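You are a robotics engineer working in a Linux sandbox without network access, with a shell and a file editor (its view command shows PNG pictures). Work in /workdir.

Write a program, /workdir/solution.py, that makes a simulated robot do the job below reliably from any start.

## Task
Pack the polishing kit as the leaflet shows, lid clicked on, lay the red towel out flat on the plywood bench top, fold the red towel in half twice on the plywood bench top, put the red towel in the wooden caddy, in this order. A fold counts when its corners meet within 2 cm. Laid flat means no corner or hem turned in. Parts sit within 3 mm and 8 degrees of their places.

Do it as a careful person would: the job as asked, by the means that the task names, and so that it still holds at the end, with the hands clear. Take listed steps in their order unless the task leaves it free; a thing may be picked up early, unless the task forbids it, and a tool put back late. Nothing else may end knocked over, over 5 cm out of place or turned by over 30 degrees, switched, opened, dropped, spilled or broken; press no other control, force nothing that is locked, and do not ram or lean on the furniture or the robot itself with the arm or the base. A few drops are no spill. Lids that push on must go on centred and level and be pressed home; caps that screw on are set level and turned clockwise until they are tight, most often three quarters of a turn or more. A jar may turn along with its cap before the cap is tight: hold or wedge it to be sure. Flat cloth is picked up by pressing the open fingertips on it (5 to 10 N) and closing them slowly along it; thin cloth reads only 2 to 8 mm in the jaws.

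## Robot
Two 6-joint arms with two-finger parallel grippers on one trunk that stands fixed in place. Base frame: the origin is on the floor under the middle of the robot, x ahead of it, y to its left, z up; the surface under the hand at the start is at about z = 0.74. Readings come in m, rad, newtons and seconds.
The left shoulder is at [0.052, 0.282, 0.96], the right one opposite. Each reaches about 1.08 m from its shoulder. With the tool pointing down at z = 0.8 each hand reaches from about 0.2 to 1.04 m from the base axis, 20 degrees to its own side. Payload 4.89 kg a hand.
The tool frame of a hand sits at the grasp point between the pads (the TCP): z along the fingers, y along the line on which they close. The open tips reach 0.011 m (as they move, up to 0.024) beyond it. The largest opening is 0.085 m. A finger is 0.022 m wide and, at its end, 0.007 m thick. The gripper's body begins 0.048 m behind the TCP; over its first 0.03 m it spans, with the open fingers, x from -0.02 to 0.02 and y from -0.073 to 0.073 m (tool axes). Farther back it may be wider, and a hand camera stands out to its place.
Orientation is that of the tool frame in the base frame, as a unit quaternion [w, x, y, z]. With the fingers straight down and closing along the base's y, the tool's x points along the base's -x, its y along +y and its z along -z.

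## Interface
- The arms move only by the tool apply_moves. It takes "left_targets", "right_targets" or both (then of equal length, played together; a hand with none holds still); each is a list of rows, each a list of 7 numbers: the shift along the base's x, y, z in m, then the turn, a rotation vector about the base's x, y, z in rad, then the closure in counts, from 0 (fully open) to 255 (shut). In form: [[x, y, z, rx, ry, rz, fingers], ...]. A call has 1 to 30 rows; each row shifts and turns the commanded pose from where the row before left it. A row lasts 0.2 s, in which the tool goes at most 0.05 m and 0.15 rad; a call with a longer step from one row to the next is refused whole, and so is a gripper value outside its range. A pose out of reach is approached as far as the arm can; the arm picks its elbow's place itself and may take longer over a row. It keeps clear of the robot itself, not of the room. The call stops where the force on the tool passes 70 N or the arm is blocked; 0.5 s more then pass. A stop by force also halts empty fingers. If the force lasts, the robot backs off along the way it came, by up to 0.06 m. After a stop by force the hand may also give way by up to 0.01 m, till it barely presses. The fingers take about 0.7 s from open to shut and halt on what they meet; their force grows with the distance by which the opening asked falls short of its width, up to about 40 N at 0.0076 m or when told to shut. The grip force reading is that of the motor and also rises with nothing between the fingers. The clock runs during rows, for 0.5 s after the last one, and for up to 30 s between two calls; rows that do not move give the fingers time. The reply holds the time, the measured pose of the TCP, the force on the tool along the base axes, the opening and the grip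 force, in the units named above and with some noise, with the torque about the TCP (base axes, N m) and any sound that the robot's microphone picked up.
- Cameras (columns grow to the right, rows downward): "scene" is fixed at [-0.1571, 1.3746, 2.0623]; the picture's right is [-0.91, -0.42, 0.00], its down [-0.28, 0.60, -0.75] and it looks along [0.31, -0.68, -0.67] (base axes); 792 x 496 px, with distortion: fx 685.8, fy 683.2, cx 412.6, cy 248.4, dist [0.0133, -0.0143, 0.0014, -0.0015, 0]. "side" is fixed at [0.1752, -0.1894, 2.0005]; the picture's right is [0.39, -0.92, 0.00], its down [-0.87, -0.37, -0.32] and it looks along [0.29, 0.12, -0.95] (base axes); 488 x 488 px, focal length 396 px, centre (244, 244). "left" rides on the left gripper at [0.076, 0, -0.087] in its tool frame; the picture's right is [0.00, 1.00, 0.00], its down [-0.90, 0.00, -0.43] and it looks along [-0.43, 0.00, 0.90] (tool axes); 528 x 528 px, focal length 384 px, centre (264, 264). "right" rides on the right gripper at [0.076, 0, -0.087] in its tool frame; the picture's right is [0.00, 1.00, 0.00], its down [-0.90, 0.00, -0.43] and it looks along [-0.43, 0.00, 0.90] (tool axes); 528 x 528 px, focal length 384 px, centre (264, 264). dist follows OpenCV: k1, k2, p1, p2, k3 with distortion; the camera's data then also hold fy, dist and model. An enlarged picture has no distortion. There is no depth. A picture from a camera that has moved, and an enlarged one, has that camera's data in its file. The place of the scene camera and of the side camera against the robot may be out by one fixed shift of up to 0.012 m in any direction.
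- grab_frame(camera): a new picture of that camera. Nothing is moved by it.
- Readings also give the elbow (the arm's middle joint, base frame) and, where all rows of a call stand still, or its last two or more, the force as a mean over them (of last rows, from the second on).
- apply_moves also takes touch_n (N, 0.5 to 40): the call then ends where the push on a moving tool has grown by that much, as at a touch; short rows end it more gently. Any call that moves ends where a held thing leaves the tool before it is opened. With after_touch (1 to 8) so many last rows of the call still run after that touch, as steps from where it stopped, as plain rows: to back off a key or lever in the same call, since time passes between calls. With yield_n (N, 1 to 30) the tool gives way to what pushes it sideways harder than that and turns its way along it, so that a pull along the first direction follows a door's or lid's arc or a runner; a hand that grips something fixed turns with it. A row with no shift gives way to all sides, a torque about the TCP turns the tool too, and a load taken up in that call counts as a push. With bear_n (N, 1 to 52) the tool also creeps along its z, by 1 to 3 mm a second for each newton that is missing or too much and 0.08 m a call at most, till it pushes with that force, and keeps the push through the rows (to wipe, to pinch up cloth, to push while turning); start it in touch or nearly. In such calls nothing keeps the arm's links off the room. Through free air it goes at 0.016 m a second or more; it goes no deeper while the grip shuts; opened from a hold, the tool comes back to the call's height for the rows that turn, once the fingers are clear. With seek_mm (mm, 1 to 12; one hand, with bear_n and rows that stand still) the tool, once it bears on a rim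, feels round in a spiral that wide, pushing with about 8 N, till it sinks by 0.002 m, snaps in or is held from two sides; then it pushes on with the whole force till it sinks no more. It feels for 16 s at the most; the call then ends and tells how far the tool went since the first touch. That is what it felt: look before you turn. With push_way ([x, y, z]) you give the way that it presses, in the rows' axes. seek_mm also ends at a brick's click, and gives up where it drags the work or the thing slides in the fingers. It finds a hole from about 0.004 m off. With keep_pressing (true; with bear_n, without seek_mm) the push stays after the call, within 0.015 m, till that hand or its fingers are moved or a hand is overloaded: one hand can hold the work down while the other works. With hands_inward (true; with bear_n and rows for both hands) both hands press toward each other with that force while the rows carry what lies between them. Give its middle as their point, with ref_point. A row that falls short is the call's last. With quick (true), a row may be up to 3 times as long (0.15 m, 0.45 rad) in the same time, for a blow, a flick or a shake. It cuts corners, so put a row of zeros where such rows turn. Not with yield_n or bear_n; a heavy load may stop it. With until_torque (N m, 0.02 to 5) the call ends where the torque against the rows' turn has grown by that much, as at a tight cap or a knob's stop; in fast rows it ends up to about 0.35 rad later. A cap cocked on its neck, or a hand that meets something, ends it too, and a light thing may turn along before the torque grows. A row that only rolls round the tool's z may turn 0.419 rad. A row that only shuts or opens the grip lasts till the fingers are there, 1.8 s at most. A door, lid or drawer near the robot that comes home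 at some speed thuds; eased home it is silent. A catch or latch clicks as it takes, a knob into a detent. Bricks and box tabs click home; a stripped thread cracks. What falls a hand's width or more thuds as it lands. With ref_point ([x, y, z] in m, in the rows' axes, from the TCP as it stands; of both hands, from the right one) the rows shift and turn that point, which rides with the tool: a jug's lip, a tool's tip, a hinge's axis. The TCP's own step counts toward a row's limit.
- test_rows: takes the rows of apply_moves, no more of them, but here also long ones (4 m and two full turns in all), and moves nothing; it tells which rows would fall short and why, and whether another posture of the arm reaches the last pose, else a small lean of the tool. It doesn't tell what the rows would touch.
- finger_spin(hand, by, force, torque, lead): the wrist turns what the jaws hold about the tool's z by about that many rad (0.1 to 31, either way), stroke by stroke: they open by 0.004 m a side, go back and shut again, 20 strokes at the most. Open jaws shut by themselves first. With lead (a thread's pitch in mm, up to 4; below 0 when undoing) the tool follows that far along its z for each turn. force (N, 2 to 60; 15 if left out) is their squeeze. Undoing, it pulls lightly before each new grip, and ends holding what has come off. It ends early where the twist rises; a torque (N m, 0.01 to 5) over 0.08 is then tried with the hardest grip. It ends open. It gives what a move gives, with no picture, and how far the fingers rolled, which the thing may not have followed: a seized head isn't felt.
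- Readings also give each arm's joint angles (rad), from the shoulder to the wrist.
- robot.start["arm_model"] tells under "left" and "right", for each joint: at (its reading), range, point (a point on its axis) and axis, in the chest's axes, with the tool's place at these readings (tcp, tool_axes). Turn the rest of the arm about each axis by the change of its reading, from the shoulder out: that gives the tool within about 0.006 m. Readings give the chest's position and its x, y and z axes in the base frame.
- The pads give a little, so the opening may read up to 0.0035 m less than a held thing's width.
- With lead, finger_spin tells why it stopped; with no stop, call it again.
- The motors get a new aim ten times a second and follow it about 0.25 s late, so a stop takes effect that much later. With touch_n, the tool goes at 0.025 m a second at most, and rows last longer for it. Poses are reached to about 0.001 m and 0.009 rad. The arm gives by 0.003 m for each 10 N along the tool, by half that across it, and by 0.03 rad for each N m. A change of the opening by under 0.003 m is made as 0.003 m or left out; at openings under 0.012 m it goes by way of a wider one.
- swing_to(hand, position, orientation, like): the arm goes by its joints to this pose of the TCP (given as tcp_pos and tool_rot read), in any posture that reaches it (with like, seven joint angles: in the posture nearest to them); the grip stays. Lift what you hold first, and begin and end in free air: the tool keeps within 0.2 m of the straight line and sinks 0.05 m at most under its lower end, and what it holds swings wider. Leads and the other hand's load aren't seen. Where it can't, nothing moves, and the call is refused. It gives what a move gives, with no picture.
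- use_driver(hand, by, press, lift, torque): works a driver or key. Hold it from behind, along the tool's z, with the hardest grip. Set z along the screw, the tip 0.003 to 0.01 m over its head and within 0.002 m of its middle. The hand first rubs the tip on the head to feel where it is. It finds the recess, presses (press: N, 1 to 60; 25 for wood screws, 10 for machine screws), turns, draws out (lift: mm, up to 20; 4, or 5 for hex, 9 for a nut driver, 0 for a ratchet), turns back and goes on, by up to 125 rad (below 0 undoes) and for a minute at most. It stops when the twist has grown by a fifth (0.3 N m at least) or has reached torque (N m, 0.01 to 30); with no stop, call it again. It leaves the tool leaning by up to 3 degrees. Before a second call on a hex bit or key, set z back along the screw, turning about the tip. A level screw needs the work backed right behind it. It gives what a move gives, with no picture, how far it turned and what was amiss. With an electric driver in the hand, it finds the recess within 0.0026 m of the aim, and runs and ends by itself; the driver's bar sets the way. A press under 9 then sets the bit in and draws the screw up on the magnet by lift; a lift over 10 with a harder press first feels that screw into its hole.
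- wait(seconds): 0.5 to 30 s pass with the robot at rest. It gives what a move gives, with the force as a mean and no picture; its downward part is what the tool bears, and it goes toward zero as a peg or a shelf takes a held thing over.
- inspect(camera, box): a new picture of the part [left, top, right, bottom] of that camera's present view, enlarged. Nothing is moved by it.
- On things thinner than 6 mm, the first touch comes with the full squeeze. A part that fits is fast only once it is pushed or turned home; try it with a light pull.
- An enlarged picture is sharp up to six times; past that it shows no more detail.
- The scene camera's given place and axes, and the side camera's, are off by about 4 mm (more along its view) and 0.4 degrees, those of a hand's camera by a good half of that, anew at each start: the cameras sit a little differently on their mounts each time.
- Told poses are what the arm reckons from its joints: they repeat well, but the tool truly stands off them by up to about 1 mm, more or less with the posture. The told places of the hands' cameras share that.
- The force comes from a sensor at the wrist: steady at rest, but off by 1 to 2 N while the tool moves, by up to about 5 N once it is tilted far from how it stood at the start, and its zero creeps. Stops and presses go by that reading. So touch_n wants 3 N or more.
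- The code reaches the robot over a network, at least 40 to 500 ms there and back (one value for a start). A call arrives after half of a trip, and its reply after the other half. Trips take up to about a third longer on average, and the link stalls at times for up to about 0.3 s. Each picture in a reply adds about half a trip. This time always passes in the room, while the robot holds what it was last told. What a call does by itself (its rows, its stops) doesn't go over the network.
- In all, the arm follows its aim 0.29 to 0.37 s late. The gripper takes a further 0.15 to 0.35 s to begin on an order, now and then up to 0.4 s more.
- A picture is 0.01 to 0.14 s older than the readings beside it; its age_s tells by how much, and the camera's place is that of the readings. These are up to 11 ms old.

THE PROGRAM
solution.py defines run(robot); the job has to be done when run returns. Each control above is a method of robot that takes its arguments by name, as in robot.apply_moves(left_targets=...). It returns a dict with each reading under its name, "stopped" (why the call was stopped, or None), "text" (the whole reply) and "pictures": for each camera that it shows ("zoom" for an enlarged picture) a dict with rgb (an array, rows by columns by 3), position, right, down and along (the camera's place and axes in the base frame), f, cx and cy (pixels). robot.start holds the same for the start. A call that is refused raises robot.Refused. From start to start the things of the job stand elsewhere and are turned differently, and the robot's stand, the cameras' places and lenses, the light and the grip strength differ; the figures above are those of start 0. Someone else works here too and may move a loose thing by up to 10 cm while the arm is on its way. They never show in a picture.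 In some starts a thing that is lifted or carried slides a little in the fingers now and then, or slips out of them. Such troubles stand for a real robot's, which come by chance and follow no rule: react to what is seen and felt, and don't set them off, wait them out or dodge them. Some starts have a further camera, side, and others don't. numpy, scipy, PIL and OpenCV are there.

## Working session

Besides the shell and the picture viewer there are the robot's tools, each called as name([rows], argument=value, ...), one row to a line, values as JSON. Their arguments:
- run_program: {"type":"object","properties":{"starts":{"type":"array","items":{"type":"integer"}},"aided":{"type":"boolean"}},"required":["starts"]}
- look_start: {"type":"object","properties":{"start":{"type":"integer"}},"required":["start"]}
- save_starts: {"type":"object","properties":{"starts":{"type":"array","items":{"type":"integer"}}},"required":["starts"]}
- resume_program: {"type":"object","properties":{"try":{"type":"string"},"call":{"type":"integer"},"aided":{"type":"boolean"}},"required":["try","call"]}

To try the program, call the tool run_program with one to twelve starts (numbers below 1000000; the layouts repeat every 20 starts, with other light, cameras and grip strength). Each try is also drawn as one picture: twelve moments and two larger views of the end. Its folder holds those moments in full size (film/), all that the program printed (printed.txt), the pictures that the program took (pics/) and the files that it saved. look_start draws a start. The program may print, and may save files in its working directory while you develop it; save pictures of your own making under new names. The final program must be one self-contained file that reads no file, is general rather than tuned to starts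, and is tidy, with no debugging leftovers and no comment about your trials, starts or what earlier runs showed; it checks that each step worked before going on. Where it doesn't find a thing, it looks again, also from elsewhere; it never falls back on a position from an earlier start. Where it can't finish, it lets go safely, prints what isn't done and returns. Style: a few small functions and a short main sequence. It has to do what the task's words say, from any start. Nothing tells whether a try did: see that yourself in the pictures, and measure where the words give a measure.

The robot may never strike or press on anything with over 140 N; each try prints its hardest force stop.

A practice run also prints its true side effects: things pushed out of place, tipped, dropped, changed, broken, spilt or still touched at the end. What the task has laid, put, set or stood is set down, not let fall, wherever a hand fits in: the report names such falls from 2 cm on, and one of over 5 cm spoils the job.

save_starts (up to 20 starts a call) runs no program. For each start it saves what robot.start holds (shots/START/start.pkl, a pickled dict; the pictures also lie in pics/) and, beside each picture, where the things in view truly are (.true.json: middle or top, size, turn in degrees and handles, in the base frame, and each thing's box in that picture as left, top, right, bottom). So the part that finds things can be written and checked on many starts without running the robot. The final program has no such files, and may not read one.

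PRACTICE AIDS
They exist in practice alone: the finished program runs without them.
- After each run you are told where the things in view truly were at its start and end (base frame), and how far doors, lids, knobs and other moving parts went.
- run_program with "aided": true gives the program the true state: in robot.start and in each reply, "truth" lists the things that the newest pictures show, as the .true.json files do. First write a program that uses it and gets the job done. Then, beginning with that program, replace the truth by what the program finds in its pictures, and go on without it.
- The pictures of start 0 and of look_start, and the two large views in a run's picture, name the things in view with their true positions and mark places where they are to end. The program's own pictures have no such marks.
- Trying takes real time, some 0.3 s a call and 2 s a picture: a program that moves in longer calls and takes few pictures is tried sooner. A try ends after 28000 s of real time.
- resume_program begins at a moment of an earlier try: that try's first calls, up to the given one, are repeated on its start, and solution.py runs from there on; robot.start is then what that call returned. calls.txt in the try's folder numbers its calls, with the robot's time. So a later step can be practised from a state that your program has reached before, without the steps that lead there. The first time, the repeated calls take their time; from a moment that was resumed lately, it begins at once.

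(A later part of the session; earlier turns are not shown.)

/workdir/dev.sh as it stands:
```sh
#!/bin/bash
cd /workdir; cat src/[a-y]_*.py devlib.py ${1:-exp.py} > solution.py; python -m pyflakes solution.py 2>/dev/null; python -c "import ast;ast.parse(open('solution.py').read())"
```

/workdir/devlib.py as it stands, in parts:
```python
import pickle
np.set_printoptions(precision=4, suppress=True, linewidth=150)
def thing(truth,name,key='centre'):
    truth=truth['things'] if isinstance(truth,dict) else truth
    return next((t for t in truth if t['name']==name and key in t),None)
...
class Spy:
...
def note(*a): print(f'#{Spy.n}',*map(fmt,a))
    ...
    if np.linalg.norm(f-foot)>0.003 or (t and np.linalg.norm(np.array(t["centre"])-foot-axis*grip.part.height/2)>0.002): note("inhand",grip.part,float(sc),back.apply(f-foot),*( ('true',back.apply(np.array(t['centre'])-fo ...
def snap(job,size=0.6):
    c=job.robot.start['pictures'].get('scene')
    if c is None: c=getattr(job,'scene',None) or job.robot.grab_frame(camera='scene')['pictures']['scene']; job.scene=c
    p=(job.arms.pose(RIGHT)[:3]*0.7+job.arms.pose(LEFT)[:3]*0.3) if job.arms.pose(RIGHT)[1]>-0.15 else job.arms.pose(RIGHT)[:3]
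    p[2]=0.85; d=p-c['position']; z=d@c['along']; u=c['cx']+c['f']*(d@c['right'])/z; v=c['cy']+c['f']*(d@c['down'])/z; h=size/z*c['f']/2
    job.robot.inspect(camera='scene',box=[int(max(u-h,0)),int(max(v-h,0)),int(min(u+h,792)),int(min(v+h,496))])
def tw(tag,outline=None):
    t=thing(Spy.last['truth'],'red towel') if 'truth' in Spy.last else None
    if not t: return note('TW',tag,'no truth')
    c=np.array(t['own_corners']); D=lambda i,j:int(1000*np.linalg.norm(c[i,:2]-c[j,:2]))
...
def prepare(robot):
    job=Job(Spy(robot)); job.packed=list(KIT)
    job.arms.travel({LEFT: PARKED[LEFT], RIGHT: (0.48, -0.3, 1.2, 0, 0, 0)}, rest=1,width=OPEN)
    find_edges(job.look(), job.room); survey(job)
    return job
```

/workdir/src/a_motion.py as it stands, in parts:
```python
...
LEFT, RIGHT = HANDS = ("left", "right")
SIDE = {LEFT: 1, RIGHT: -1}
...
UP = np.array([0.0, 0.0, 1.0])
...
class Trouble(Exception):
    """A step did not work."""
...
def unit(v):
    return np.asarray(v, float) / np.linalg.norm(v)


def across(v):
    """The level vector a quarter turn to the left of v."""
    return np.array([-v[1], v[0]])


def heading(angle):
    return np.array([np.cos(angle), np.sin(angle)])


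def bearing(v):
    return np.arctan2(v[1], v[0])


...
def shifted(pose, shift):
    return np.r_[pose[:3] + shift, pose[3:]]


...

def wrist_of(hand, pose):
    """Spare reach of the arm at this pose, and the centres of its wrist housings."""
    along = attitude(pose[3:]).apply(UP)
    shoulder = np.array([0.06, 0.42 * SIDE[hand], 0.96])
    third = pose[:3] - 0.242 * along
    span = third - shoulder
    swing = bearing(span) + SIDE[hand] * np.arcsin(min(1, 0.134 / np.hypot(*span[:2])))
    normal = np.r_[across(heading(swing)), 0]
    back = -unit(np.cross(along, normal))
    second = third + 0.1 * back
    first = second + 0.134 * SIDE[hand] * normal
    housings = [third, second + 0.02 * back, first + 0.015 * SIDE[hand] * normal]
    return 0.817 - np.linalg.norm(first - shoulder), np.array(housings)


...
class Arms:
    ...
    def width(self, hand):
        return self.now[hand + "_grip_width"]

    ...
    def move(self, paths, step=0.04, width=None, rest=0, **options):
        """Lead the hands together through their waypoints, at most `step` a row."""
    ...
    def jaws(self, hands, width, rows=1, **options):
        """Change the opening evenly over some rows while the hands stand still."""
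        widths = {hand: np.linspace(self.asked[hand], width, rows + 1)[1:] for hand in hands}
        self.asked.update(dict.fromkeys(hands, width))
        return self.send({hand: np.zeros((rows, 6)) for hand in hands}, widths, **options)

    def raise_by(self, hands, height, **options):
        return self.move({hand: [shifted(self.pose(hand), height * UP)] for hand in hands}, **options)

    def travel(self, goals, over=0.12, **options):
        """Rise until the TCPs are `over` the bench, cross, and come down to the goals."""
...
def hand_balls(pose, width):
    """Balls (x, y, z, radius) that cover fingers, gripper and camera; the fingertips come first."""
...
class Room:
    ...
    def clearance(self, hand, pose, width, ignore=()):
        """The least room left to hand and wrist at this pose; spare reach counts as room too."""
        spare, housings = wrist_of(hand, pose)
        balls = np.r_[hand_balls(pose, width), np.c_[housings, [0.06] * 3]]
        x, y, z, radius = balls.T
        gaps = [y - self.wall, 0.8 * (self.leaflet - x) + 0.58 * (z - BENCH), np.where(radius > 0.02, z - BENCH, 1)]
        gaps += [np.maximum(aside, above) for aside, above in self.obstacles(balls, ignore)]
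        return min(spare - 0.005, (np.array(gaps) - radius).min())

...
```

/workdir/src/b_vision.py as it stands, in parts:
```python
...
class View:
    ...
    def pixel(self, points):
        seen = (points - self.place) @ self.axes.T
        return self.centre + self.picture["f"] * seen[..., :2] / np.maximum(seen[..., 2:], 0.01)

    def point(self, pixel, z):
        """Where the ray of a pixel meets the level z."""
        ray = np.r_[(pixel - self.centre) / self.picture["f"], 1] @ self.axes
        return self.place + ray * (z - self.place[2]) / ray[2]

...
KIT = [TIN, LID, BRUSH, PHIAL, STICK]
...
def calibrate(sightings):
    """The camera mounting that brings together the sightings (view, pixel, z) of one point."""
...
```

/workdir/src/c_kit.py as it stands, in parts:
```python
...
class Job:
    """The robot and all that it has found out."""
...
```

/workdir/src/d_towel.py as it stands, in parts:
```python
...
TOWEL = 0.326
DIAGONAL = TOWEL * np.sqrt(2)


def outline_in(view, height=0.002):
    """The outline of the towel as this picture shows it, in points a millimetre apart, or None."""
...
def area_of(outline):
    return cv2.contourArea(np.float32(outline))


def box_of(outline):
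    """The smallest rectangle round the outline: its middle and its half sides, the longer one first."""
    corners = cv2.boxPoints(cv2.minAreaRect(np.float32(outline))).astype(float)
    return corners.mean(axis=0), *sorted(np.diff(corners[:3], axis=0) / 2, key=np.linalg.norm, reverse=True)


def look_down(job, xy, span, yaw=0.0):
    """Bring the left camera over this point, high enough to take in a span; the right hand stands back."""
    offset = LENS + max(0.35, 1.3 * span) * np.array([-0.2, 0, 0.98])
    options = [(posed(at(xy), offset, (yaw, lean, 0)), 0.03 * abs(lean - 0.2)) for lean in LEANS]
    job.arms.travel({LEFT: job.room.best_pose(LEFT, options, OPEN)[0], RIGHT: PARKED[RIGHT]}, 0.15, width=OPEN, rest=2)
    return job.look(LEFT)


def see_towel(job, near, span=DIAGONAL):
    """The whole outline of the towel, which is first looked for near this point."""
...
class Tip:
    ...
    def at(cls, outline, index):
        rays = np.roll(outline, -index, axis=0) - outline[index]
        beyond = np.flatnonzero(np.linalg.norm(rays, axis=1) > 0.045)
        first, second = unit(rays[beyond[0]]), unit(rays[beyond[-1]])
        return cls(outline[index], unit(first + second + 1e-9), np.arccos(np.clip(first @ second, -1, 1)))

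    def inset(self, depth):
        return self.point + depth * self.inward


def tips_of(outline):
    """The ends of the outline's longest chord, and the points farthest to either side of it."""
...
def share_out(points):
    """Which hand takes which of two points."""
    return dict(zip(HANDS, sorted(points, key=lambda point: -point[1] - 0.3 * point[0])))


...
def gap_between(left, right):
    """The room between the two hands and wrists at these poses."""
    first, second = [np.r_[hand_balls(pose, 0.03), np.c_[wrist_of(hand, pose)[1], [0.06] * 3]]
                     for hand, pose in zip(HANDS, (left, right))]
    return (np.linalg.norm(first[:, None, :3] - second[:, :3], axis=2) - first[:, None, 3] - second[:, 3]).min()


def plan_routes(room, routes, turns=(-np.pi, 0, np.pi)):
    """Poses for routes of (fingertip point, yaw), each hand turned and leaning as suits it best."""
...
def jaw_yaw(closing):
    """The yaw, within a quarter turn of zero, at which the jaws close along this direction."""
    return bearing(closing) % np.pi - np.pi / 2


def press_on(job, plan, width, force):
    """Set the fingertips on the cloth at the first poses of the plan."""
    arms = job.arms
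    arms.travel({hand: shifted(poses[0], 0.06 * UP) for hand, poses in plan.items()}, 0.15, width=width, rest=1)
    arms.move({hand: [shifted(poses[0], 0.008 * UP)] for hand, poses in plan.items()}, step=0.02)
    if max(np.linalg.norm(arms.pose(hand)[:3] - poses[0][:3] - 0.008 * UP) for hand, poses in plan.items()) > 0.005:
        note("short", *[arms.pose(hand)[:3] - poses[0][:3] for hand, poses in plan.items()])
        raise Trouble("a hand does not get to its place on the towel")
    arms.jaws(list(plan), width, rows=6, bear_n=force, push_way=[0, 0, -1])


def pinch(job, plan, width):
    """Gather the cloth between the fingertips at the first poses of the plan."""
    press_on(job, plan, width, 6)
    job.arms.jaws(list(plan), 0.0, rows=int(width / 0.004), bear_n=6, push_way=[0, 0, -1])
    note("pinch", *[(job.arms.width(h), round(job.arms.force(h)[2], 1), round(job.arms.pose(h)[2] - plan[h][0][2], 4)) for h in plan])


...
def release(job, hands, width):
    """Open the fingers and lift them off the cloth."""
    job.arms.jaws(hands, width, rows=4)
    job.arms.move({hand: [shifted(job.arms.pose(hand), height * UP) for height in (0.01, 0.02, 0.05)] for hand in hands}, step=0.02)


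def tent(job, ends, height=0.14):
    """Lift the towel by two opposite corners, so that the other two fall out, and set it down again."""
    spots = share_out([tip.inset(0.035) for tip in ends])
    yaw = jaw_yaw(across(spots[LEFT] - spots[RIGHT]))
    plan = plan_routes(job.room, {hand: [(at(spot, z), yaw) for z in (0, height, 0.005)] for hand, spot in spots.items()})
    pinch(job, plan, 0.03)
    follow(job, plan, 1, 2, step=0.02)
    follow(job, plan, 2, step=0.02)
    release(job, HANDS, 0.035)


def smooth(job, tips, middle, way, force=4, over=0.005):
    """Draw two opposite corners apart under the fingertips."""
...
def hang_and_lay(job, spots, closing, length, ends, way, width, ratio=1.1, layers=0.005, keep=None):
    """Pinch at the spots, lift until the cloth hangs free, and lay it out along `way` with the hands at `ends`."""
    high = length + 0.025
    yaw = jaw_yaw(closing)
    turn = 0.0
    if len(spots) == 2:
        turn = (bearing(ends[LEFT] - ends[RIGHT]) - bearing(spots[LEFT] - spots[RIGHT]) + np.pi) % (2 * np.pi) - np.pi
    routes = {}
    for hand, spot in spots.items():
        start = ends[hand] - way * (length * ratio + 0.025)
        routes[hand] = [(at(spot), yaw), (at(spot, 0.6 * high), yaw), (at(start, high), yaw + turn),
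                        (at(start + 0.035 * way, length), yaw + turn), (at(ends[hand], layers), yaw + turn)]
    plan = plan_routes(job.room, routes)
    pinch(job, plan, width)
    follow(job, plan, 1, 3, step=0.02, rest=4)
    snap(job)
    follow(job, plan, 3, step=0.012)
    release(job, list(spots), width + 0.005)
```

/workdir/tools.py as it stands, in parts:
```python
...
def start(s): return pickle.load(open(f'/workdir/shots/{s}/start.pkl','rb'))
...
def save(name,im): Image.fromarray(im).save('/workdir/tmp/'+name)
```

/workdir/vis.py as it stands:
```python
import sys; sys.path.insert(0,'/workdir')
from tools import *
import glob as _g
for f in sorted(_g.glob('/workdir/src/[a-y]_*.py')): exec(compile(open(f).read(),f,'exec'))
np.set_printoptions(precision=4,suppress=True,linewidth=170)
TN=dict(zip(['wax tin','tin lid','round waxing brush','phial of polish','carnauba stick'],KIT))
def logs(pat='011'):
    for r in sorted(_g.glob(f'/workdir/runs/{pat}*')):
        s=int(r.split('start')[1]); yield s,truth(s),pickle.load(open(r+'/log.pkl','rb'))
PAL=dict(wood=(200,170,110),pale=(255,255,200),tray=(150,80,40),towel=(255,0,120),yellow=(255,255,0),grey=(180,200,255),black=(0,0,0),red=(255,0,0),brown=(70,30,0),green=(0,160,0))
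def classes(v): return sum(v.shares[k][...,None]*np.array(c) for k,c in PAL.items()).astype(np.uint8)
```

```bash
cd /workdir && python - <<'E'
p='src/a_motion.py'; s=open(p).read()
s=s.replace('''def wrist_of(hand, pose):
    """Spare reach of the arm at this pose, and the centres of its wrist housings."""''','''def arm_balls(hand, pose):
    """Spare reach of the arm at this pose, and balls (x, y, z, radius) that cover wrist and forearm."""''')
s=s.replace('''    housings = [third, second + 0.02 * back, first + 0.015 * SIDE[hand] * normal]
    return 0.817 - np.linalg.norm(first - shoulder), np.array(housings)
''','''    stretch = np.linalg.norm(first - shoulder)
    elbow = (shoulder + first) / 2 + np.sqrt(max(0, 0.167 - stretch ** 2 / 4)) * np.cross(unit(first - shoulder), normal)
    centres = [third, second + 0.02 * back, first + 0.015 * SIDE[hand] * normal, *np.linspace(first, elbow, 5)[1:]]
    return 0.817 - stretch, np.c_[centres, [0.06] * 7]
''')
s=s.replace('''        spare, housings = wrist_of(hand, pose)
        balls = np.r_[hand_balls(pose, width), np.c_[housings, [0.06] * 3]]
''','''        spare, arm = arm_balls(hand, pose)
        balls = np.r_[hand_balls(pose, width), arm]
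''')
open(p,'w').write(s)
p='src/d_towel.py'; s=open(p).read()
s=s.replace('''[np.r_[hand_balls(pose, 0.03), np.c_[wrist_of(hand, pose)[1], [0.06] * 3]]
                     for hand, pose in zip(HANDS, (left, right))]''','''[np.r_[hand_balls(pose, PINCH), arm_balls(hand, pose)[1]] for hand, pose in zip(HANDS, (left, right))]''')
s=s.replace('DIAGONAL = TOWEL * np.sqrt(2)\n','DIAGONAL = TOWEL * np.sqrt(2)\nPINCH = 0.045\n')
s=s.replace('tip.inset(0.035) for tip in ends','tip.inset(0.038) for tip in ends').replace('pinch(job, plan, 0.03)','pinch(job, plan, PINCH)').replace('release(job, HANDS, 0.035)','release(job, HANDS, PINCH)')
s=s.replace('press_on(job, plan, width, 6)','press_on(job, plan, width, 7)').replace('rows=int(width / 0.004), bear_n=6','rows=round(width / 0.005), bear_n=7')
s=s.replace('shifted(poses[0], 0.008 * UP)','shifted(poses[0], 0.006 * UP)').replace('- 0.008 * UP) for hand','- 0.006 * UP) for hand')
s=s.replace('release(job, list(spots), width + 0.005)','release(job, list(spots), width)')
open(p,'w').write(s)
s=open('devlib.py').read()
s=s.replace("np.set_printoptions(precision=4, suppress=True, linewidth=150)","np.set_printoptions(precision=4, suppress=True, linewidth=150, legacy='1.25')")
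s=s.replace("job=Job(Spy(robot)); job.packed=list(KIT)","job=Job(Spy(robot)); job.packed=list(KIT) if robot.start['time']>1 else []")
open('devlib.py','w').write(s)
s=open('exp.py').read()
E
cat > tmp/t1.py <<'E'
from vis import *
print(arm_balls(LEFT,np.array([0.6675,0.2505,1.0579,0,0,0])),[0.1888, 0.4048, 1.3649]); print(arm_balls(RIGHT,np.array([0.6407, -0.3155, 1.045,0,0,0]))[1][-1],[0.1531, -0.4179, 1.3749])
E
./py tmp/t1.py
cat > exp.py <<'E'
def run(robot):
    job=prepare(robot); room=job.room; arms=job.arms
    home=np.array([room.front+0.2,0.2])
    o=see_towel(job,(room.front+0.21,0.2)); c=tw('start',o)
    L={50:1,46:7,43:8,36:11}[min((50,46,43,36),key=lambda a:abs(a-np.degrees(bearing(c[3]-c[1]))))]
    ends,sides=tips_of(o)
    tent(job,ends)
    o=see_towel(job,box_of(o)[0]); c=tw('tent',o); ends,sides=tips_of(o); note([round(t.angle,2) for t in ends+sides])
    if L in (1,11):
        for k in range(3):
            smooth(job,sides,(ends[0].point+ends[1].point)/2,unit(across(ends[0].point-ends[1].point)),force=4 if L==1 else 2.5,over=0.0 if L==1 else 0.01)
            o=see_towel(job,box_of(o)[0]); c=tw('smooth',o); ends,sides=tips_of(o); note([round(t.angle,2) for t in ends+sides])
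    else:
        pair=[min(ends,key=lambda t:t.point[0]),min(sides,key=lambda t:t.point[0])]
        spots=share_out([t.inset(0.035) for t in pair]); way=np.array([-1.,0]) if L==7 else np.array([1.,0])
        E={h:home+way*0.138+[0,SIDE[h]*0.133] for h in HANDS}
        hang_and_lay(job,spots,spots[LEFT]-spots[RIGHT] if L==7 else across(spots[LEFT]-spots[RIGHT]),0.3,E,way,0.04)
        o=see_towel(job,home); c=tw('laid',o)
    # fold 1
    m,a,b=box_of(o); v,u=(a,b) if abs(unit(a)[1])>0.7 else (b,a); u=unit(u)*np.sign(u[0])
    spots=share_out([m+s*(v-0.02*unit(v)) for s in (1,-1)]); half=np.linalg.norm(v)-0.02
    E={h:np.array([room.front+0.06,home[1]+SIDE[h]*half]) for h in HANDS}
    hang_and_lay(job,spots,u,0.155,E,np.array([-1.,0]),0.04)
    o=see_towel(job,(room.front+0.14,home[1]),0.35); c=tw('fold1',o)
    m,a,b=box_of(o); way=unit(a)*np.sign(a[1])*(1 if L in (1,7) else -1)
    spots=share_out([m+s*(b-0.022*unit(b)) for s in (1,-1)])
    hang_and_lay(job,spots,a,0.15,{h:p+way*0.05 for h,p in spots.items()},way,0.05,layers=0.008)
    o=see_towel(job,m,0.25); c=tw('fold2',o)
E
./dev.sh
```

```text
(np.float64(0.19885622259994296), array([[0.6675, 0.2505, 1.2999, 0.06  ],
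       [0.5477, 0.2575, 1.2999, 0.06  ],
       [0.5763, 0.405 , 1.2999, 0.06  ],
       [0.4743, 0.3959, 1.3132, 0.06  ],
       [0.3732, 0.4018, 1.3266, 0.06  ],
       [0.2721, 0.4077, 1.3399, 0.06  ],
       [0.171 , 0.4136, 1.3533, 0.06  ]])) [0.1888, 0.4048, 1.3649]
[ 0.1328 -0.4237  1.3621  0.06  ] [0.1531, -0.4179, 1.3749]
```

run_program(starts=[1,7,8,11], aided=true)

```text
start 1: the program ran to its end; ended at 178 s after 59 calls; force stops 0; side effects: none; picture: runs/019_start1/film.png
truly, at the start (base frame, m): wooden caddy middle [0.749, -0.358, 0.755], turned -2.0 degrees; wax tin middle [0.777, -0.127, 0.755], turned -88.0 degrees; round waxing brush middle [0.739, -0.043, 0.776], turned 24.0 degrees; phial of polish middle [0.561, -0.261, 0.776], turned -47.0 degrees; carnauba stick middle [0.521, -0.15, 0.765], turned 50.0 degrees; tin lid middle [0.668, -0.132, 0.745], turned -139.0 degrees; red towel middle [0.634, 0.195, 0.744], its own corners [[0.594, 0.167, 0.742], [0.493, 0.013, 0.741], [0.634, 0.237, 0.742], [0.787, 0.369, 0.741]], 68% lying open; plywood bench top top [0.79, -0.035, 0.74], turned -90.0 degrees; wooden caddy top [0.748, -0.395, 0.745], turned -2.0 degrees
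truly, at the end (base frame, m): wooden caddy middle [0.749, -0.358, 0.755], turned -2.0 degrees; wax tin middle [0.777, -0.127, 0.755], turned -88.0 degrees; round waxing brush middle [0.739, -0.043, 0.776], turned 24.0 degrees; phial of polish middle [0.561, -0.261, 0.776], turned -47.0 degrees; carnauba stick middle [0.521, -0.15, 0.765], turned 50.0 degrees; tin lid middle [0.668, -0.132, 0.745], turned -139.0 degrees; red towel middle [0.583, 0.187, 0.745], its own corners [[0.65, 0.104, 0.741], [0.666, 0.105, 0.741], [0.678, 0.114, 0.741], [0.664, 0.135, 0.741]], 28% lying open; plywood bench top top [0.79, -0.035, 0.74], turned -90.0 degrees; wooden caddy top [0.748, -0.395, 0.745], turned -2.0 degrees
#6 TW start open 0.680 top 25 01,12,23,30,02,13: 184 264 202 279 80 461 box 439 x 216 fill 0.731 area 0.655
#6 plan 0.086 (0.018, [0.88, -0.0]) (0.018, [0.88, -0.0])
#10 pinch (0.0018, 8.2, 0.0015) (0.0021, 7.5, 0.0015)
#16 TW tent open 0.410 top 33 01,12,23,30,02,13: 251 247 252 247 219 448 box 413 x 196 fill 0.497 area 0.381
#16 [1.51, 1.61, 1.64, 1.59]
#16 plan 0.087 (0.018, [-0.4, -0.1]) (0.019, [0.4, -0.0])
#20 smooth [ 0.7 -1.8  5. ] [-1.2  1.6  4.6] [1.1 0.3 1. ] [0.7 0.9 1.2]
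#23 TW smooth open 0.970 top 14 01,12,23,30,02,13: 319 327 328 325 464 454 box 326 x 324 fill 0.936 area 0.934
#23 [1.61, 1.55, 1.59, 1.53]
#23 plan 0.090 (0.02, [-0.0, -0.0]) (0.02, [-0.0, -0.0])
#27 smooth [-1.3 -1.3  2.7] [0.3 1.9 4.6] [ 0.7 -0.6  1.3] [0.7 0.  1.3]
#30 TW smooth open 1.000 top 5 01,12,23,30,02,13: 327 327 329 326 460 466 box 326 x 324 fill 0.962 area 0.961
#30 [1.53, 1.55, 1.61, 1.59]
#30 plan 0.090 (0.02, [-0.0, -0.0]) (0.02, [-0.0, -0.0])
#34 smooth [ 1.  -1.5  5.3] [-1.2  1.7  5.6] [ 1.4 -0.5  1.1] [-0.3  0.5  1. ]
#37 TW smooth open 1.000 top 7 01,12,23,30,02,13: 326 328 329 325 465 461 box 326 x 325 fill 0.966 area 0.965
#37 [1.64, 1.57, 1.59, 1.53]
#37 plan 0.084 (0.017, [-1.45, -0.0]) (0.017, [-1.45, -0.0])
#41 pinch (0.0021, 6.8, 0.0013) (0.0021, 7.4, 0.0013)
#48 TW fold1 open 0.520 top 14 01,12,23,30,02,13: 329 4 330 5 331 329 box 329 x 164 fill 0.972 area 0.494
       [[0, 0, 1], [0, -330, 1], [4, -331, 3], [5, -1, 2]]
#48 plan 0.079 (0.018, [-0.01, 0.1]) (0.011, [-0.01, -0.6])
#52 pinch (0.0049, 5.4, 0.0022) (0.0073, 7.4, 0.0017)
#59 TW fold2 open 0.280 top 23 01,12,23,30,02,13: 16 15 25 34 29 30 box 178 x 175 fill 0.917 area 0.269
       [[0, 0, 1], [16, 1, 1], [28, 10, 1], [14, 31, 1]]

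start 7: the program ran to its end; ended at 169 s after 51 calls; force stops 0; side effects: none; picture: runs/019_start7/film.png
truly, at the start (base frame, m): wooden caddy middle [0.691, -0.268, 0.755], turned -91.0 degrees; wax tin middle [0.771, -0.011, 0.755], turned 172.0 degrees; round waxing brush middle [0.864, -0.079, 0.776], turned -67.0 degrees; phial of polish middle [0.599, -0.038, 0.776], turned 176.0 degrees; carnauba stick middle [0.666, -0.061, 0.765], turned 42.0 degrees; tin lid middle [0.766, -0.098, 0.745], turned 88.0 degrees; red towel middle [0.695, 0.205, 0.744], its own corners [[0.652, 0.18, 0.742], [0.539, 0.035, 0.741], [0.698, 0.247, 0.742], [0.861, 0.366, 0.741]], 68% lying open; plywood bench top top [0.84, 0.015, 0.74], turned -90.0 degrees; wooden caddy top [0.655, -0.268, 0.745], turned -91.0 degrees
truly, at the end (base frame, m): wooden caddy middle [0.691, -0.268, 0.755], turned -91.0 degrees; wax tin middle [0.771, -0.011, 0.755], turned 172.0 degrees; round waxing brush middle [0.864, -0.079, 0.776], turned -67.0 degrees; phial of polish middle [0.599, -0.038, 0.776], turned 176.0 degrees; carnauba stick middle [0.666, -0.061, 0.765], turned 42.0 degrees; tin lid middle [0.766, -0.098, 0.745], turned 88.0 degrees; red towel middle [0.608, 0.18, 0.748], its own corners [[0.598, 0.11, 0.741], [0.646, 0.073, 0.741], [0.708, 0.108, 0.741], [0.683, 0.116, 0.741]], 30% lying open; plywood bench top top [0.84, 0.015, 0.74], turned -90.0 degrees; wooden caddy top [0.655, -0.268, 0.745], turned -91.0 degrees
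#6 TW start open 0.680 top 25 01,12,23,30,02,13: 183 264 201 279 81 461 box 438 x 216 fill 0.728 area 0.652
#6 plan 0.087 (0.018, [0.8, -0.0]) (0.018, [0.8, -0.0])
#10 pinch (0.002, 7.5, 0.0014) (0.002, 7.6, 0.0015)
#11 miss 0.005 None
#16 TW tent open 0.420 top 32 01,12,23,30,02,13: 242 248 246 255 218 445 box 413 x 194 fill 0.509 area 0.385
#16 [1.44, 1.53, 1.64, 1.61]
#16 plan 0.053 (0.012, [-0.39, -0.5]) (-0.003, [-0.39, -0.6])
#20 pinch (0.0041, 6.7, 0.001) (0.0024, 6.9, 0.0014)
#22 miss 0.005 None
#29 TW laid open 0.960 top 18 01,12,23,30,02,13: 301 318 329 319 448 448 box 323 x 321 fill 0.937 area 0.917
#29 plan 0.084 (0.017, [-1.54, -0.0]) (0.017, [-1.54, -0.0])
#33 pinch (0.0036, 6.7, 0.0012) (0.0024, 7.0, 0.0014)
#34 miss 0.004 None
#40 TW fold1 open 0.500 top 14 01,12,23,30,02,13: 318 5 325 29 322 323 box 324 x 164 fill 0.952 area 0.479
       [[0, 0, 1], [25, -318, 1], [29, -321, 1], [29, 5, 1]]
#40 plan 0.080 (0.019, [0.0, 0.1]) (0.011, [0.0, -0.6])
#44 pinch (0.01, 6.4, 0.0019) (0.0053, 6.7, 0.0018)
#45 miss 0.004 None
#51 TW fold2 open 0.300 top 31 01,12,23,30,02,13: 60 71 26 85 110 56 box 199 x 183 fill 0.847 area 0.292
       [[0, 0, 1], [48, -37, 1], [110, -2, 1], [85, 6, 1]]

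start 8: the program ran to its end; ended at 166 s after 52 calls; force stops 0; side effects: none; picture: runs/019_start8/film.png
truly, at the start (base frame, m): wooden caddy middle [0.721, -0.292, 0.755], turned 104.0 degrees; wax tin middle [0.878, -0.03, 0.755], turned -172.0 degrees; round waxing brush middle [0.534, -0.042, 0.776], turned -161.0 degrees; phial of polish middle [0.717, 0.006, 0.776], turned 72.0 degrees; carnauba stick middle [0.634, -0.023, 0.765], turned -69.0 degrees; tin lid middle [0.731, -0.092, 0.745], turned 98.0 degrees; red towel middle [0.719, 0.257, 0.744], its own corners [[0.676, 0.234, 0.742], [0.555, 0.095, 0.741], [0.725, 0.299, 0.742], [0.893, 0.409, 0.741]], 67% lying open; plywood bench top top [0.84, 0.015, 0.74], turned -90.0 degrees; wooden caddy top [0.757, -0.283, 0.745], turned 104.0 degrees
truly, at the end (base frame, m): wooden caddy middle [0.721, -0.292, 0.755], turned 104.0 degrees; wax tin middle [0.878, -0.03, 0.755], turned -172.0 degrees; round waxing brush middle [0.534, -0.042, 0.776], turned -161.0 degrees; phial of polish middle [0.717, 0.006, 0.776], turned 72.0 degrees; carnauba stick middle [0.634, -0.023, 0.765], turned -69.0 degrees; tin lid middle [0.731, -0.092, 0.745], turned 98.0 degrees; red towel middle [0.612, 0.226, 0.745], its own corners [[0.726, 0.29, 0.741], [0.722, 0.275, 0.741], [0.592, 0.301, 0.741], [0.614, 0.327, 0.741]], 33% lying open; plywood bench top top [0.84, 0.015, 0.74], turned -90.0 degrees; wooden caddy top [0.757, -0.283, 0.745], turned 104.0 degrees
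#6 TW start open 0.670 top 26 01,12,23,30,02,13: 184 265 200 278 81 461 box 438 x 216 fill 0.731 area 0.653
#6 plan 0.087 (0.019, [0.74, -0.0]) (0.019, [0.74, -0.0])
#10 pinch (0.0, 6.6, 0.0011) (0.0046, 6.7, 0.0011)
#11 miss 0.005 None
#16 TW tent open 0.550 top 35 01,12,23,30,02,13: 137 200 202 259 63 394 box 380 x 194 fill 0.759 area 0.527
#16 [2.05, 1.48, 2.28, 2.42]
#16 plan 0.079 (0.016, [-1.49, -0.1]) (0.014, [1.65, -0.2])
#20 pinch (0.0035, 7.7, 0.0019) (0.0032, 7.3, 0.0006)
#21 miss 0.007 None
#24 miss 0.005 None
#28 TW laid open 0.740 top 32 01,12,23,30,02,13: 156 181 326 280 328 292 box 321 x 291 fill 0.807 area 0.711
       [[0, 0, 1], [-57, -146, 2], [-192, -267, 1], [-276, 48, 2]]
#28 plan 0.083 (0.017, [-1.33, -0.0]) (0.016, [-1.33, -0.1])
#32 pinch (0.0024, 6.5, 0.0012) (0.0024, 5.6, 0.0005)
#39 TW fold1 open 0.530 top 25 01,12,23,30,02,13: 325 42 329 31 343 314 box 334 x 179 fill 0.909 area 0.514
       [[0, 0, 1], [-8, -325, 1], [-48, -340, 1], [-30, -11, 1]]
#39 plan 0.071 (0.015, [-0.02, 0.3]) (0.011, [-0.02, -0.6])
#43 pinch (0.0035, 7.3, 0.0012) (0.0101, 7.0, 0.001)
#52 TW fold2 open 0.330 top 30 01,12,23,30,02,13: 15 132 34 117 134 119 box 222 x 194 fill 0.766 area 0.312
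       [[0, 0, 1], [-4, -15, 1], [-134, 11, 1], [-112, 37, 1]]

start 11: the program crashed; ended at 91 s after 38 calls; force stops 0; side effects: none; picture: runs/019_start11/film.png
truly, at the start (base frame, m): wooden caddy middle [0.684, -0.364, 0.755], turned -31.0 degrees; wax tin middle [0.761, -0.022, 0.755], turned -90.0 degrees; round waxing brush middle [0.59, -0.049, 0.776], turned 129.0 degrees; phial of polish middle [0.5, -0.086, 0.776], turned -31.0 degrees; carnauba stick middle [0.521, -0.033, 0.765], turned -73.0 degrees; tin lid middle [0.789, -0.106, 0.745], turned 138.0 degrees; red towel middle [0.668, 0.24, 0.744], its own corners [[0.622, 0.222, 0.742], [0.485, 0.099, 0.741], [0.678, 0.28, 0.742], [0.858, 0.37, 0.741]], 68% lying open; plywood bench top top [0.79, 0.015, 0.74], turned -90.0 degrees; wooden caddy top [0.665, -0.395, 0.745], turned -31.0 degrees
truly, at the end (base frame, m): wooden caddy middle [0.684, -0.364, 0.755], turned -31.0 degrees; wax tin middle [0.761, -0.022, 0.755], turned -90.0 degrees; round waxing brush middle [0.59, -0.049, 0.776], turned 129.0 degrees; phial of polish middle [0.5, -0.086, 0.776], turned -31.0 degrees; carnauba stick middle [0.521, -0.033, 0.765], turned -73.0 degrees; tin lid middle [0.789, -0.106, 0.745], turned 138.0 degrees; red towel middle [0.677, 0.353, 0.743], its own corners [[0.599, 0.435, 0.742], [0.466, 0.357, 0.741], [0.715, 0.27, 0.742], [0.889, 0.359, 0.741]], 75% lying open; plywood bench top top [0.79, 0.015, 0.74], turned -90.0 degrees; wooden caddy top [0.665, -0.395, 0.745], turned -31.0 degrees
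#6 TW start open 0.680 top 25 01,12,23,30,02,13: 184 264 201 278 80 461 box 444 x 219 fill 0.729 area 0.668
#6 plan 0.087 (0.019, [0.63, -0.0]) (0.019, [0.63, -0.0])
#10 pinch (0.0017, 7.0, 0.001) (0.0, 5.8, 0.0018)
#16 TW tent open 0.560 top 37 01,12,23,30,02,13: 190 266 141 215 75 403 box 389 x 208 fill 0.720 area 0.551
#16 [1.44, 1.7, 2.88, 2.26]
#16 plan 0.082 (0.02, [-0.0, -0.0]) (0.012, [0.8, -0.4])
#20 smooth [ 0.  -1.2  1.2] [-0.8  2.4  1.9] [ 0.4 -1.5  2. ] [ 0.1 -0.3  0.3]
#25 TW smooth open 0.730 top 26 01,12,23,30,02,13: 153 231 206 289 138 425 box 317 x 300 fill 0.807 area 0.723
#25 [1.48, 1.55, 2.34, 1.8]
#25 plan 0.084 (0.02, [-0.0, -0.0]) (0.014, [0.8, -0.3])
#29 smooth [-0.5 -1.2  2.2] [0.2 3.3 3.8] [ 0.5 -0.3  2. ] [-0.   1.2  0.4]
Traceback (most recent call last):
  File "solution.py", line 1084, in run
    o=see_towel(job,box_of(o)[0]); c=tw('smooth',o); ends,sides=tips_of(o); note([round(t.angle,2) for t in ends+sides])
  File "solution.py", line 878, in see_towel
    raise Trouble("cannot see the whole towel")
<run_path>.Trouble: cannot see the whole towel
```

```bash
cd /workdir; cat > grid.py <<'E'
import sys,glob
from PIL import Image,ImageDraw
# usage: grid.py runprefix pats size [skip]  -> one row per run
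runs=sorted(r for p in sys.argv[1].split(',') for r in glob.glob(f'/workdir/runs/{p}*')); sz=int(sys.argv[3]); skip=int(sys.argv[4]) if len(sys.argv)>4 else 0
rows=[sorted(f for p in sys.argv[2].split(',') for f in glob.glob(f'{r}/pics/*{p}*.png') if not f.split('/')[-1].startswith('000'))[skip:][:int(sys.argv[5]) if len(sys.argv)>5 else 99] for r in runs]
W=Image.new('RGB',(sz*max(map(len,rows)),sz*len(rows)))
for j,fs in enumerate(rows):
  for i,f in enumerate(fs):
    im=Image.open(f).convert('RGB')
    if 'zoom' not in f: im=im.crop((84,0,444,360))
    im=im.resize((sz,int(sz*im.size[1]/im.size[0]))); ImageDraw.Draw(im).text((3,3),f.split('/')[-3][4:]+' '+f.split('/')[-1][:-4],fill=(0,255,255)); W.paste(im,(i*sz,j*sz))
W.save('/workdir/tmp/sheet.png'); print(W.size)
E
python grid.py 019 left,zoom 240 1
```

```text
(1920, 960)
```

View /workdir/tmp/sheet.png

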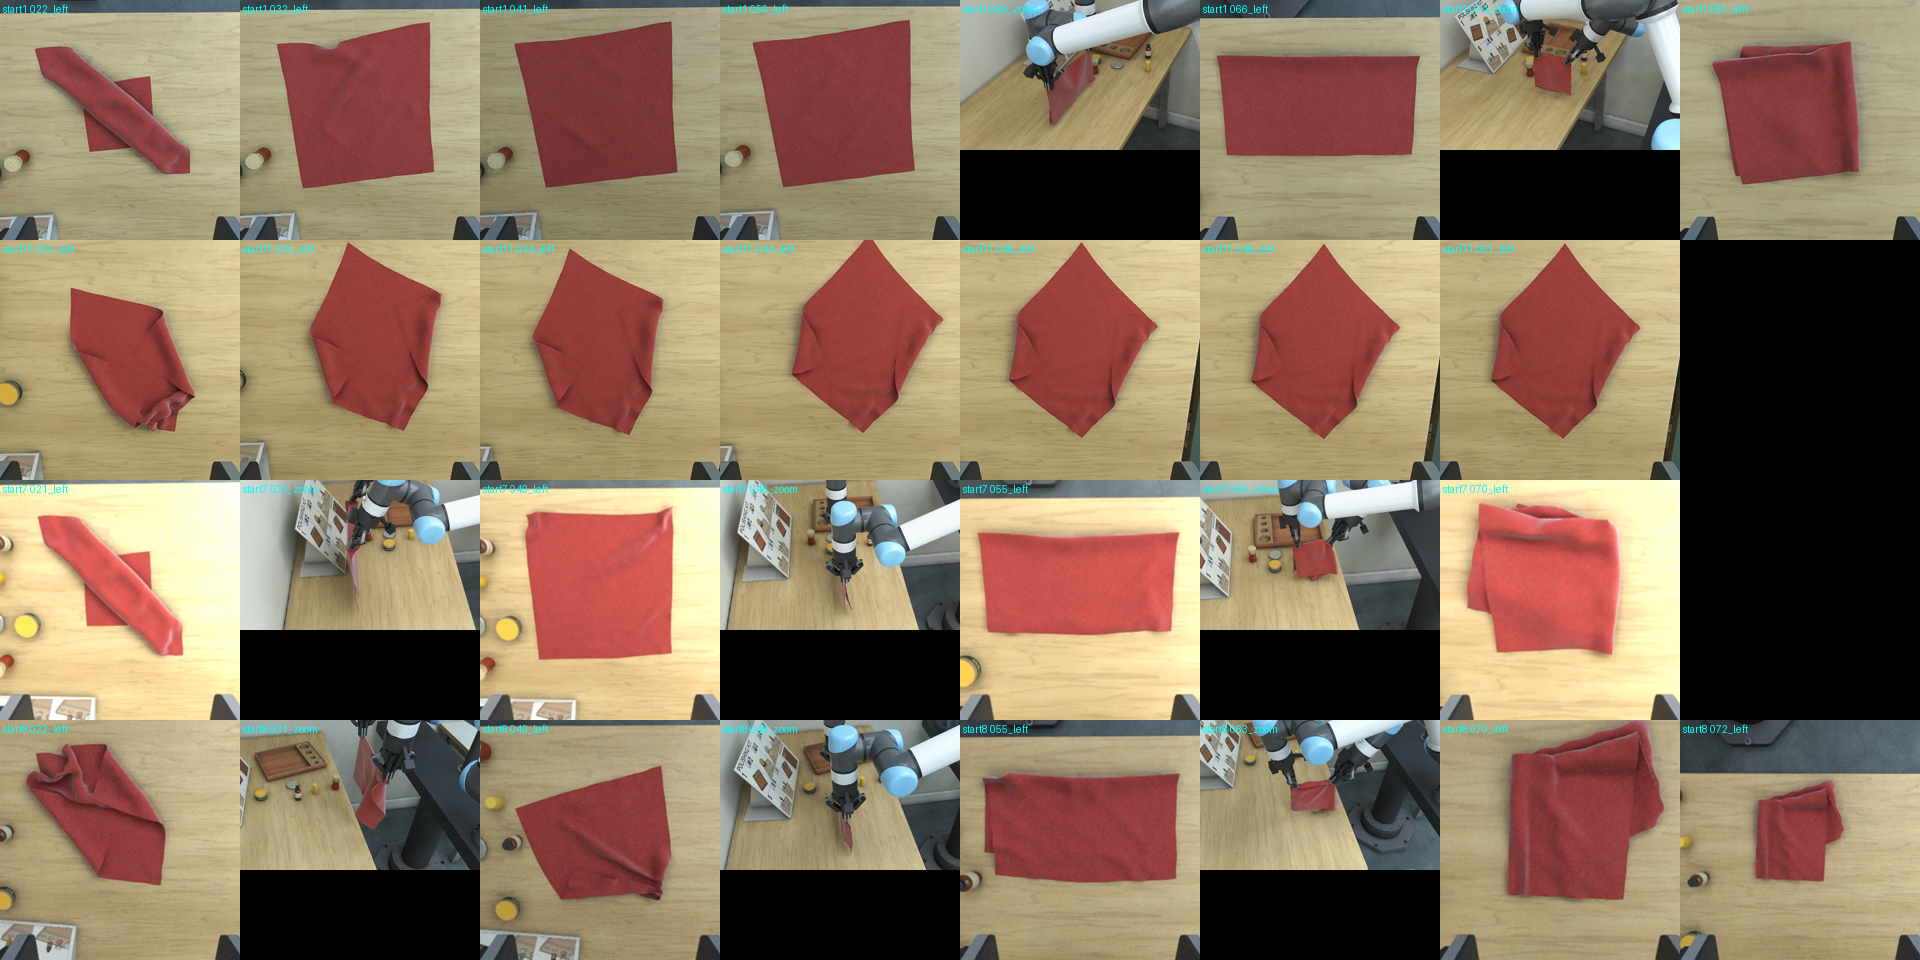

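```bash
cd /workdir && python - <<'E'
p='src/d_towel.py'; s=open(p).read()
i=s.index('def press_on'); 
s=s[:i]+'''def press_on(job, poses, width, force):
    """Set the fingertips on the cloth at these poses, coming from just above."""
    arms = job.arms
    near = {hand: shifted(pose, 0.006 * UP) for hand, pose in poses.items()}
    arms.move({hand: [pose] for hand, pose in near.items()}, step=0.02, width=width)
    if max(np.linalg.norm(arms.pose(hand)[:3] - pose[:3]) for hand, pose in near.items()) > 0.005:
        note("short", *[arms.pose(hand)[:3] - pose[:3] for hand, pose in near.items()])
        raise Trouble("a hand does not get to its place on the towel")
    arms.jaws(list(poses), width, rows=6, bear_n=force, push_way=[0, 0, -1])


def hover(job, plan, width):
    """Bring the hands over the first poses of the plan."""
    job.arms.travel({hand: shifted(poses[0], 0.06 * UP) for hand, poses in plan.items()}, 0.15, width=width, rest=1)


def pinch(job, plan, width):
    """Gather the cloth between the fingertips at the first poses of the plan; an empty hand opens wider."""
    arms, empty = job.arms, list(plan)
    hover(job, plan, width)
    for wider in (0, 0.008, 0.016, 0.004):
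        press_on(job, {hand: plan[hand][0] for hand in empty}, width + wider, 7)
        arms.jaws(empty, 0.0, rows=round((width + wider) / 0.005), bear_n=7, push_way=[0, 0, -1])
        note("pinch", wider, *[(h[0], arms.width(h), round(arms.pose(h)[2] - plan[h][0][2], 4)) for h in empty])
        empty = [hand for hand in empty if arms.width(hand) < 0.0006]
        if not empty:
            return
        arms.raise_by(empty, 0.02, step=0.02)
        arms.jaws(empty, width, rows=3)
    raise Trouble("the towel does not come between the fingers")


def follow(job, plan, first, last=None, **options):
    """Lead the hands through a stretch of the plan."""
    job.arms.move({hand: poses[first:last] for hand, poses in plan.items()}, **options)
    miss = max(np.linalg.norm(job.arms.pose(hand)[:3] - poses[:last][-1][:3]) for hand, poses in plan.items())
    if miss > 0.008 or job.arms.now["stopped"]:
        note("miss", miss, job.arms.now["stopped"])


def release(job, hands, width):
    """Open the fingers and lift them off the cloth."""
    job.arms.jaws(hands, width, rows=4)
    job.arms.move({hand: [shifted(job.arms.pose(hand), height * UP) for height in (0.01, 0.02, 0.05)] for hand in hands}, step=0.02)


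def tent(job, ends, height=0.14):
    """Lift the towel by two opposite corners, so that the other two fall out, and set it down again."""
    spots = share_out([tip.inset(0.035) for tip in ends])
    yaw = jaw_yaw(across(spots[LEFT] - spots[RIGHT]))
    plan = plan_routes(job.room, {hand: [(at(spot, z), yaw) for z in (0, height, 0.005)] for hand, spot in spots.items()})
    pinch(job, plan, 0.04)
    follow(job, plan, 1, 2, step=0.02)
    follow(job, plan, 2, step=0.02)
    release(job, HANDS, 0.04)


def smooth(job, tips, middle, way, force=4):
    """Draw two opposite corners apart under the fingertips."""
    spots = share_out([tip.inset(0.03) for tip in tips])
    way = way * np.sign(way @ (spots[LEFT] - spots[RIGHT]))
    routes = {hand: [(at(spot), 0), (at(middle + SIDE[hand] * way * (DIAGONAL / 2 - 0.03)), 0)] for hand, spot in spots.items()}
    plan = plan_routes(job.room, routes, np.arange(-1.6, 1.7, 0.4))
    hover(job, plan, 0.0)
    press_on(job, {hand: poses[0] for hand, poses in plan.items()}, 0.0, force)
    job.arms.move({hand: [np.r_[poses[1][:2], job.arms.pose(hand)[2:]]] for hand, poses in plan.items()},
                  step=0.01, bear_n=force, push_way=[0, 0, -1])
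    job.arms.raise_by(HANDS, 0.05, step=0.02)


def hang_and_lay(job, spots, closing, length, ends, way, width, ratio=1.1, layers=0.005, drag=0.035):
    """Pinch at the spots, lift until the cloth hangs free, and lay it out along `way` with the hands at `ends`."""
    high = length + 0.025
    yaw = jaw_yaw(closing)
    turn = 0.0
    if len(spots) == 2:
        turn = (bearing(ends[LEFT] - ends[RIGHT]) - bearing(spots[LEFT] - spots[RIGHT]) + np.pi) % (2 * np.pi) - np.pi
    routes = {}
    for hand, spot in spots.items():
        start = ends[hand] - way * (length * ratio + drag - 0.01)
        routes[hand] = [(at(spot), yaw), (at(spot, 0.6 * high), yaw), (at(start, high), yaw + turn),
                        (at(start + drag * way, length), yaw + turn), (at(ends[hand], layers), yaw + turn)]
    plan = plan_routes(job.room, routes)
    pinch(job, plan, width)
    follow(job, plan, 1, 3, step=0.02, rest=4)
    snap(job)
    follow(job, plan, 3, step=0.012)
    release(job, list(spots), width)


def calibrate_left(job, middle):
    """Look at the flat towel with the left hand turned several ways, to learn how that camera really sits."""
    views = [look_down(job, middle, DIAGONAL, yaw) for yaw in (-1.7, 1.2, 0)]
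    middles = [at(box_of(outline_in(view))[0], 0.002) for view in views]
    job.mounts[LEFT] = calibrate([(view, view.pixel(point), point[2]) for view, point in zip(views, middles)])


def spread(job):
    """Open the towel out and smooth it until it lies as a full square; give its outline."""
    outline = see_towel(job, (job.room.front + 0.21, 0.2))
    for _ in range(10):
        ends, sides = tips_of(outline)
        tw("spread", outline); note([round(t.angle, 2) for t in ends + sides])
        chord, middle = ends[1].point - ends[0].point, (ends[0].point + ends[1].point) / 2
        sharp = max(tip.angle for tip in sides) < 1.85
        if sharp and area_of(outline) > 0.95 * TOWEL ** 2:
            return outline
        if sharp:
            smooth(job, sides, middle, unit(across(chord)))
        elif np.linalg.norm(chord) > DIAGONAL - 0.025:
            tent(job, ends)
        else:
            smooth(job, ends, middle, unit(chord))
        outline = see_towel(job, middle)
    raise Trouble("the towel does not lie flat")


'''
open(p,'w').write(s)
s=open('devlib.py').read()
s=s.replace("""    job.robot.inspect(camera='scene',box=[int(max(u-h,0)),int(max(v-h,0)),int(min(u+h,792)),int(min(v+h,496))])
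""","""    job.robot.inspect(camera='scene',box=[int(max(u-h,0)),int(max(v-h,0)),int(min(u+h,792)),int(min(v+h,496))])
    t=thing(Spy.last['truth'],'red towel') if 'truth' in Spy.last else None
    if t: print('      hang',(1000*(np.array(t['own_corners'])-[*job.arms.pose(RIGHT)[:2],0.74])).round().astype(int).tolist())
""").replace("def snap(job,size=0.6)","def snap(job,size=0.45)").replace("p[2]=0.85","p[2]=0.83")
open('devlib.py','w').write(s)
E
cat > exp.py <<'E'
def run(robot):
    job=prepare(robot); room=job.room; arms=job.arms
    o=spread(job); m=box_of(o)[0]; c=tw('flat'); note('bias',m-c.mean(0))
    calibrate_left(job,m); o=see_towel(job,m); m,a,b=box_of(o); c=tw('flat'); note('bias',m-c.mean(0))
    u,v=(a,b) if abs(unit(a)@heading(0.3))>0.7 else (b,a)
    spots=share_out([m+s*(u-0.02*unit(u)) for s in (1,-1)]); half=np.linalg.norm(u)-0.02
    line=heading(0.25); way=-across(line)
    E={h:np.array([room.front+0.2,0.14])+SIDE[h]*half*line for h in HANDS}
    hang_and_lay(job,spots,v,0.155,E,way,0.04)
    o=see_towel(job,(room.front+0.2,0.22),0.38); c=tw('fold1',o)
E
./dev.sh
```

```text
(no output)
```

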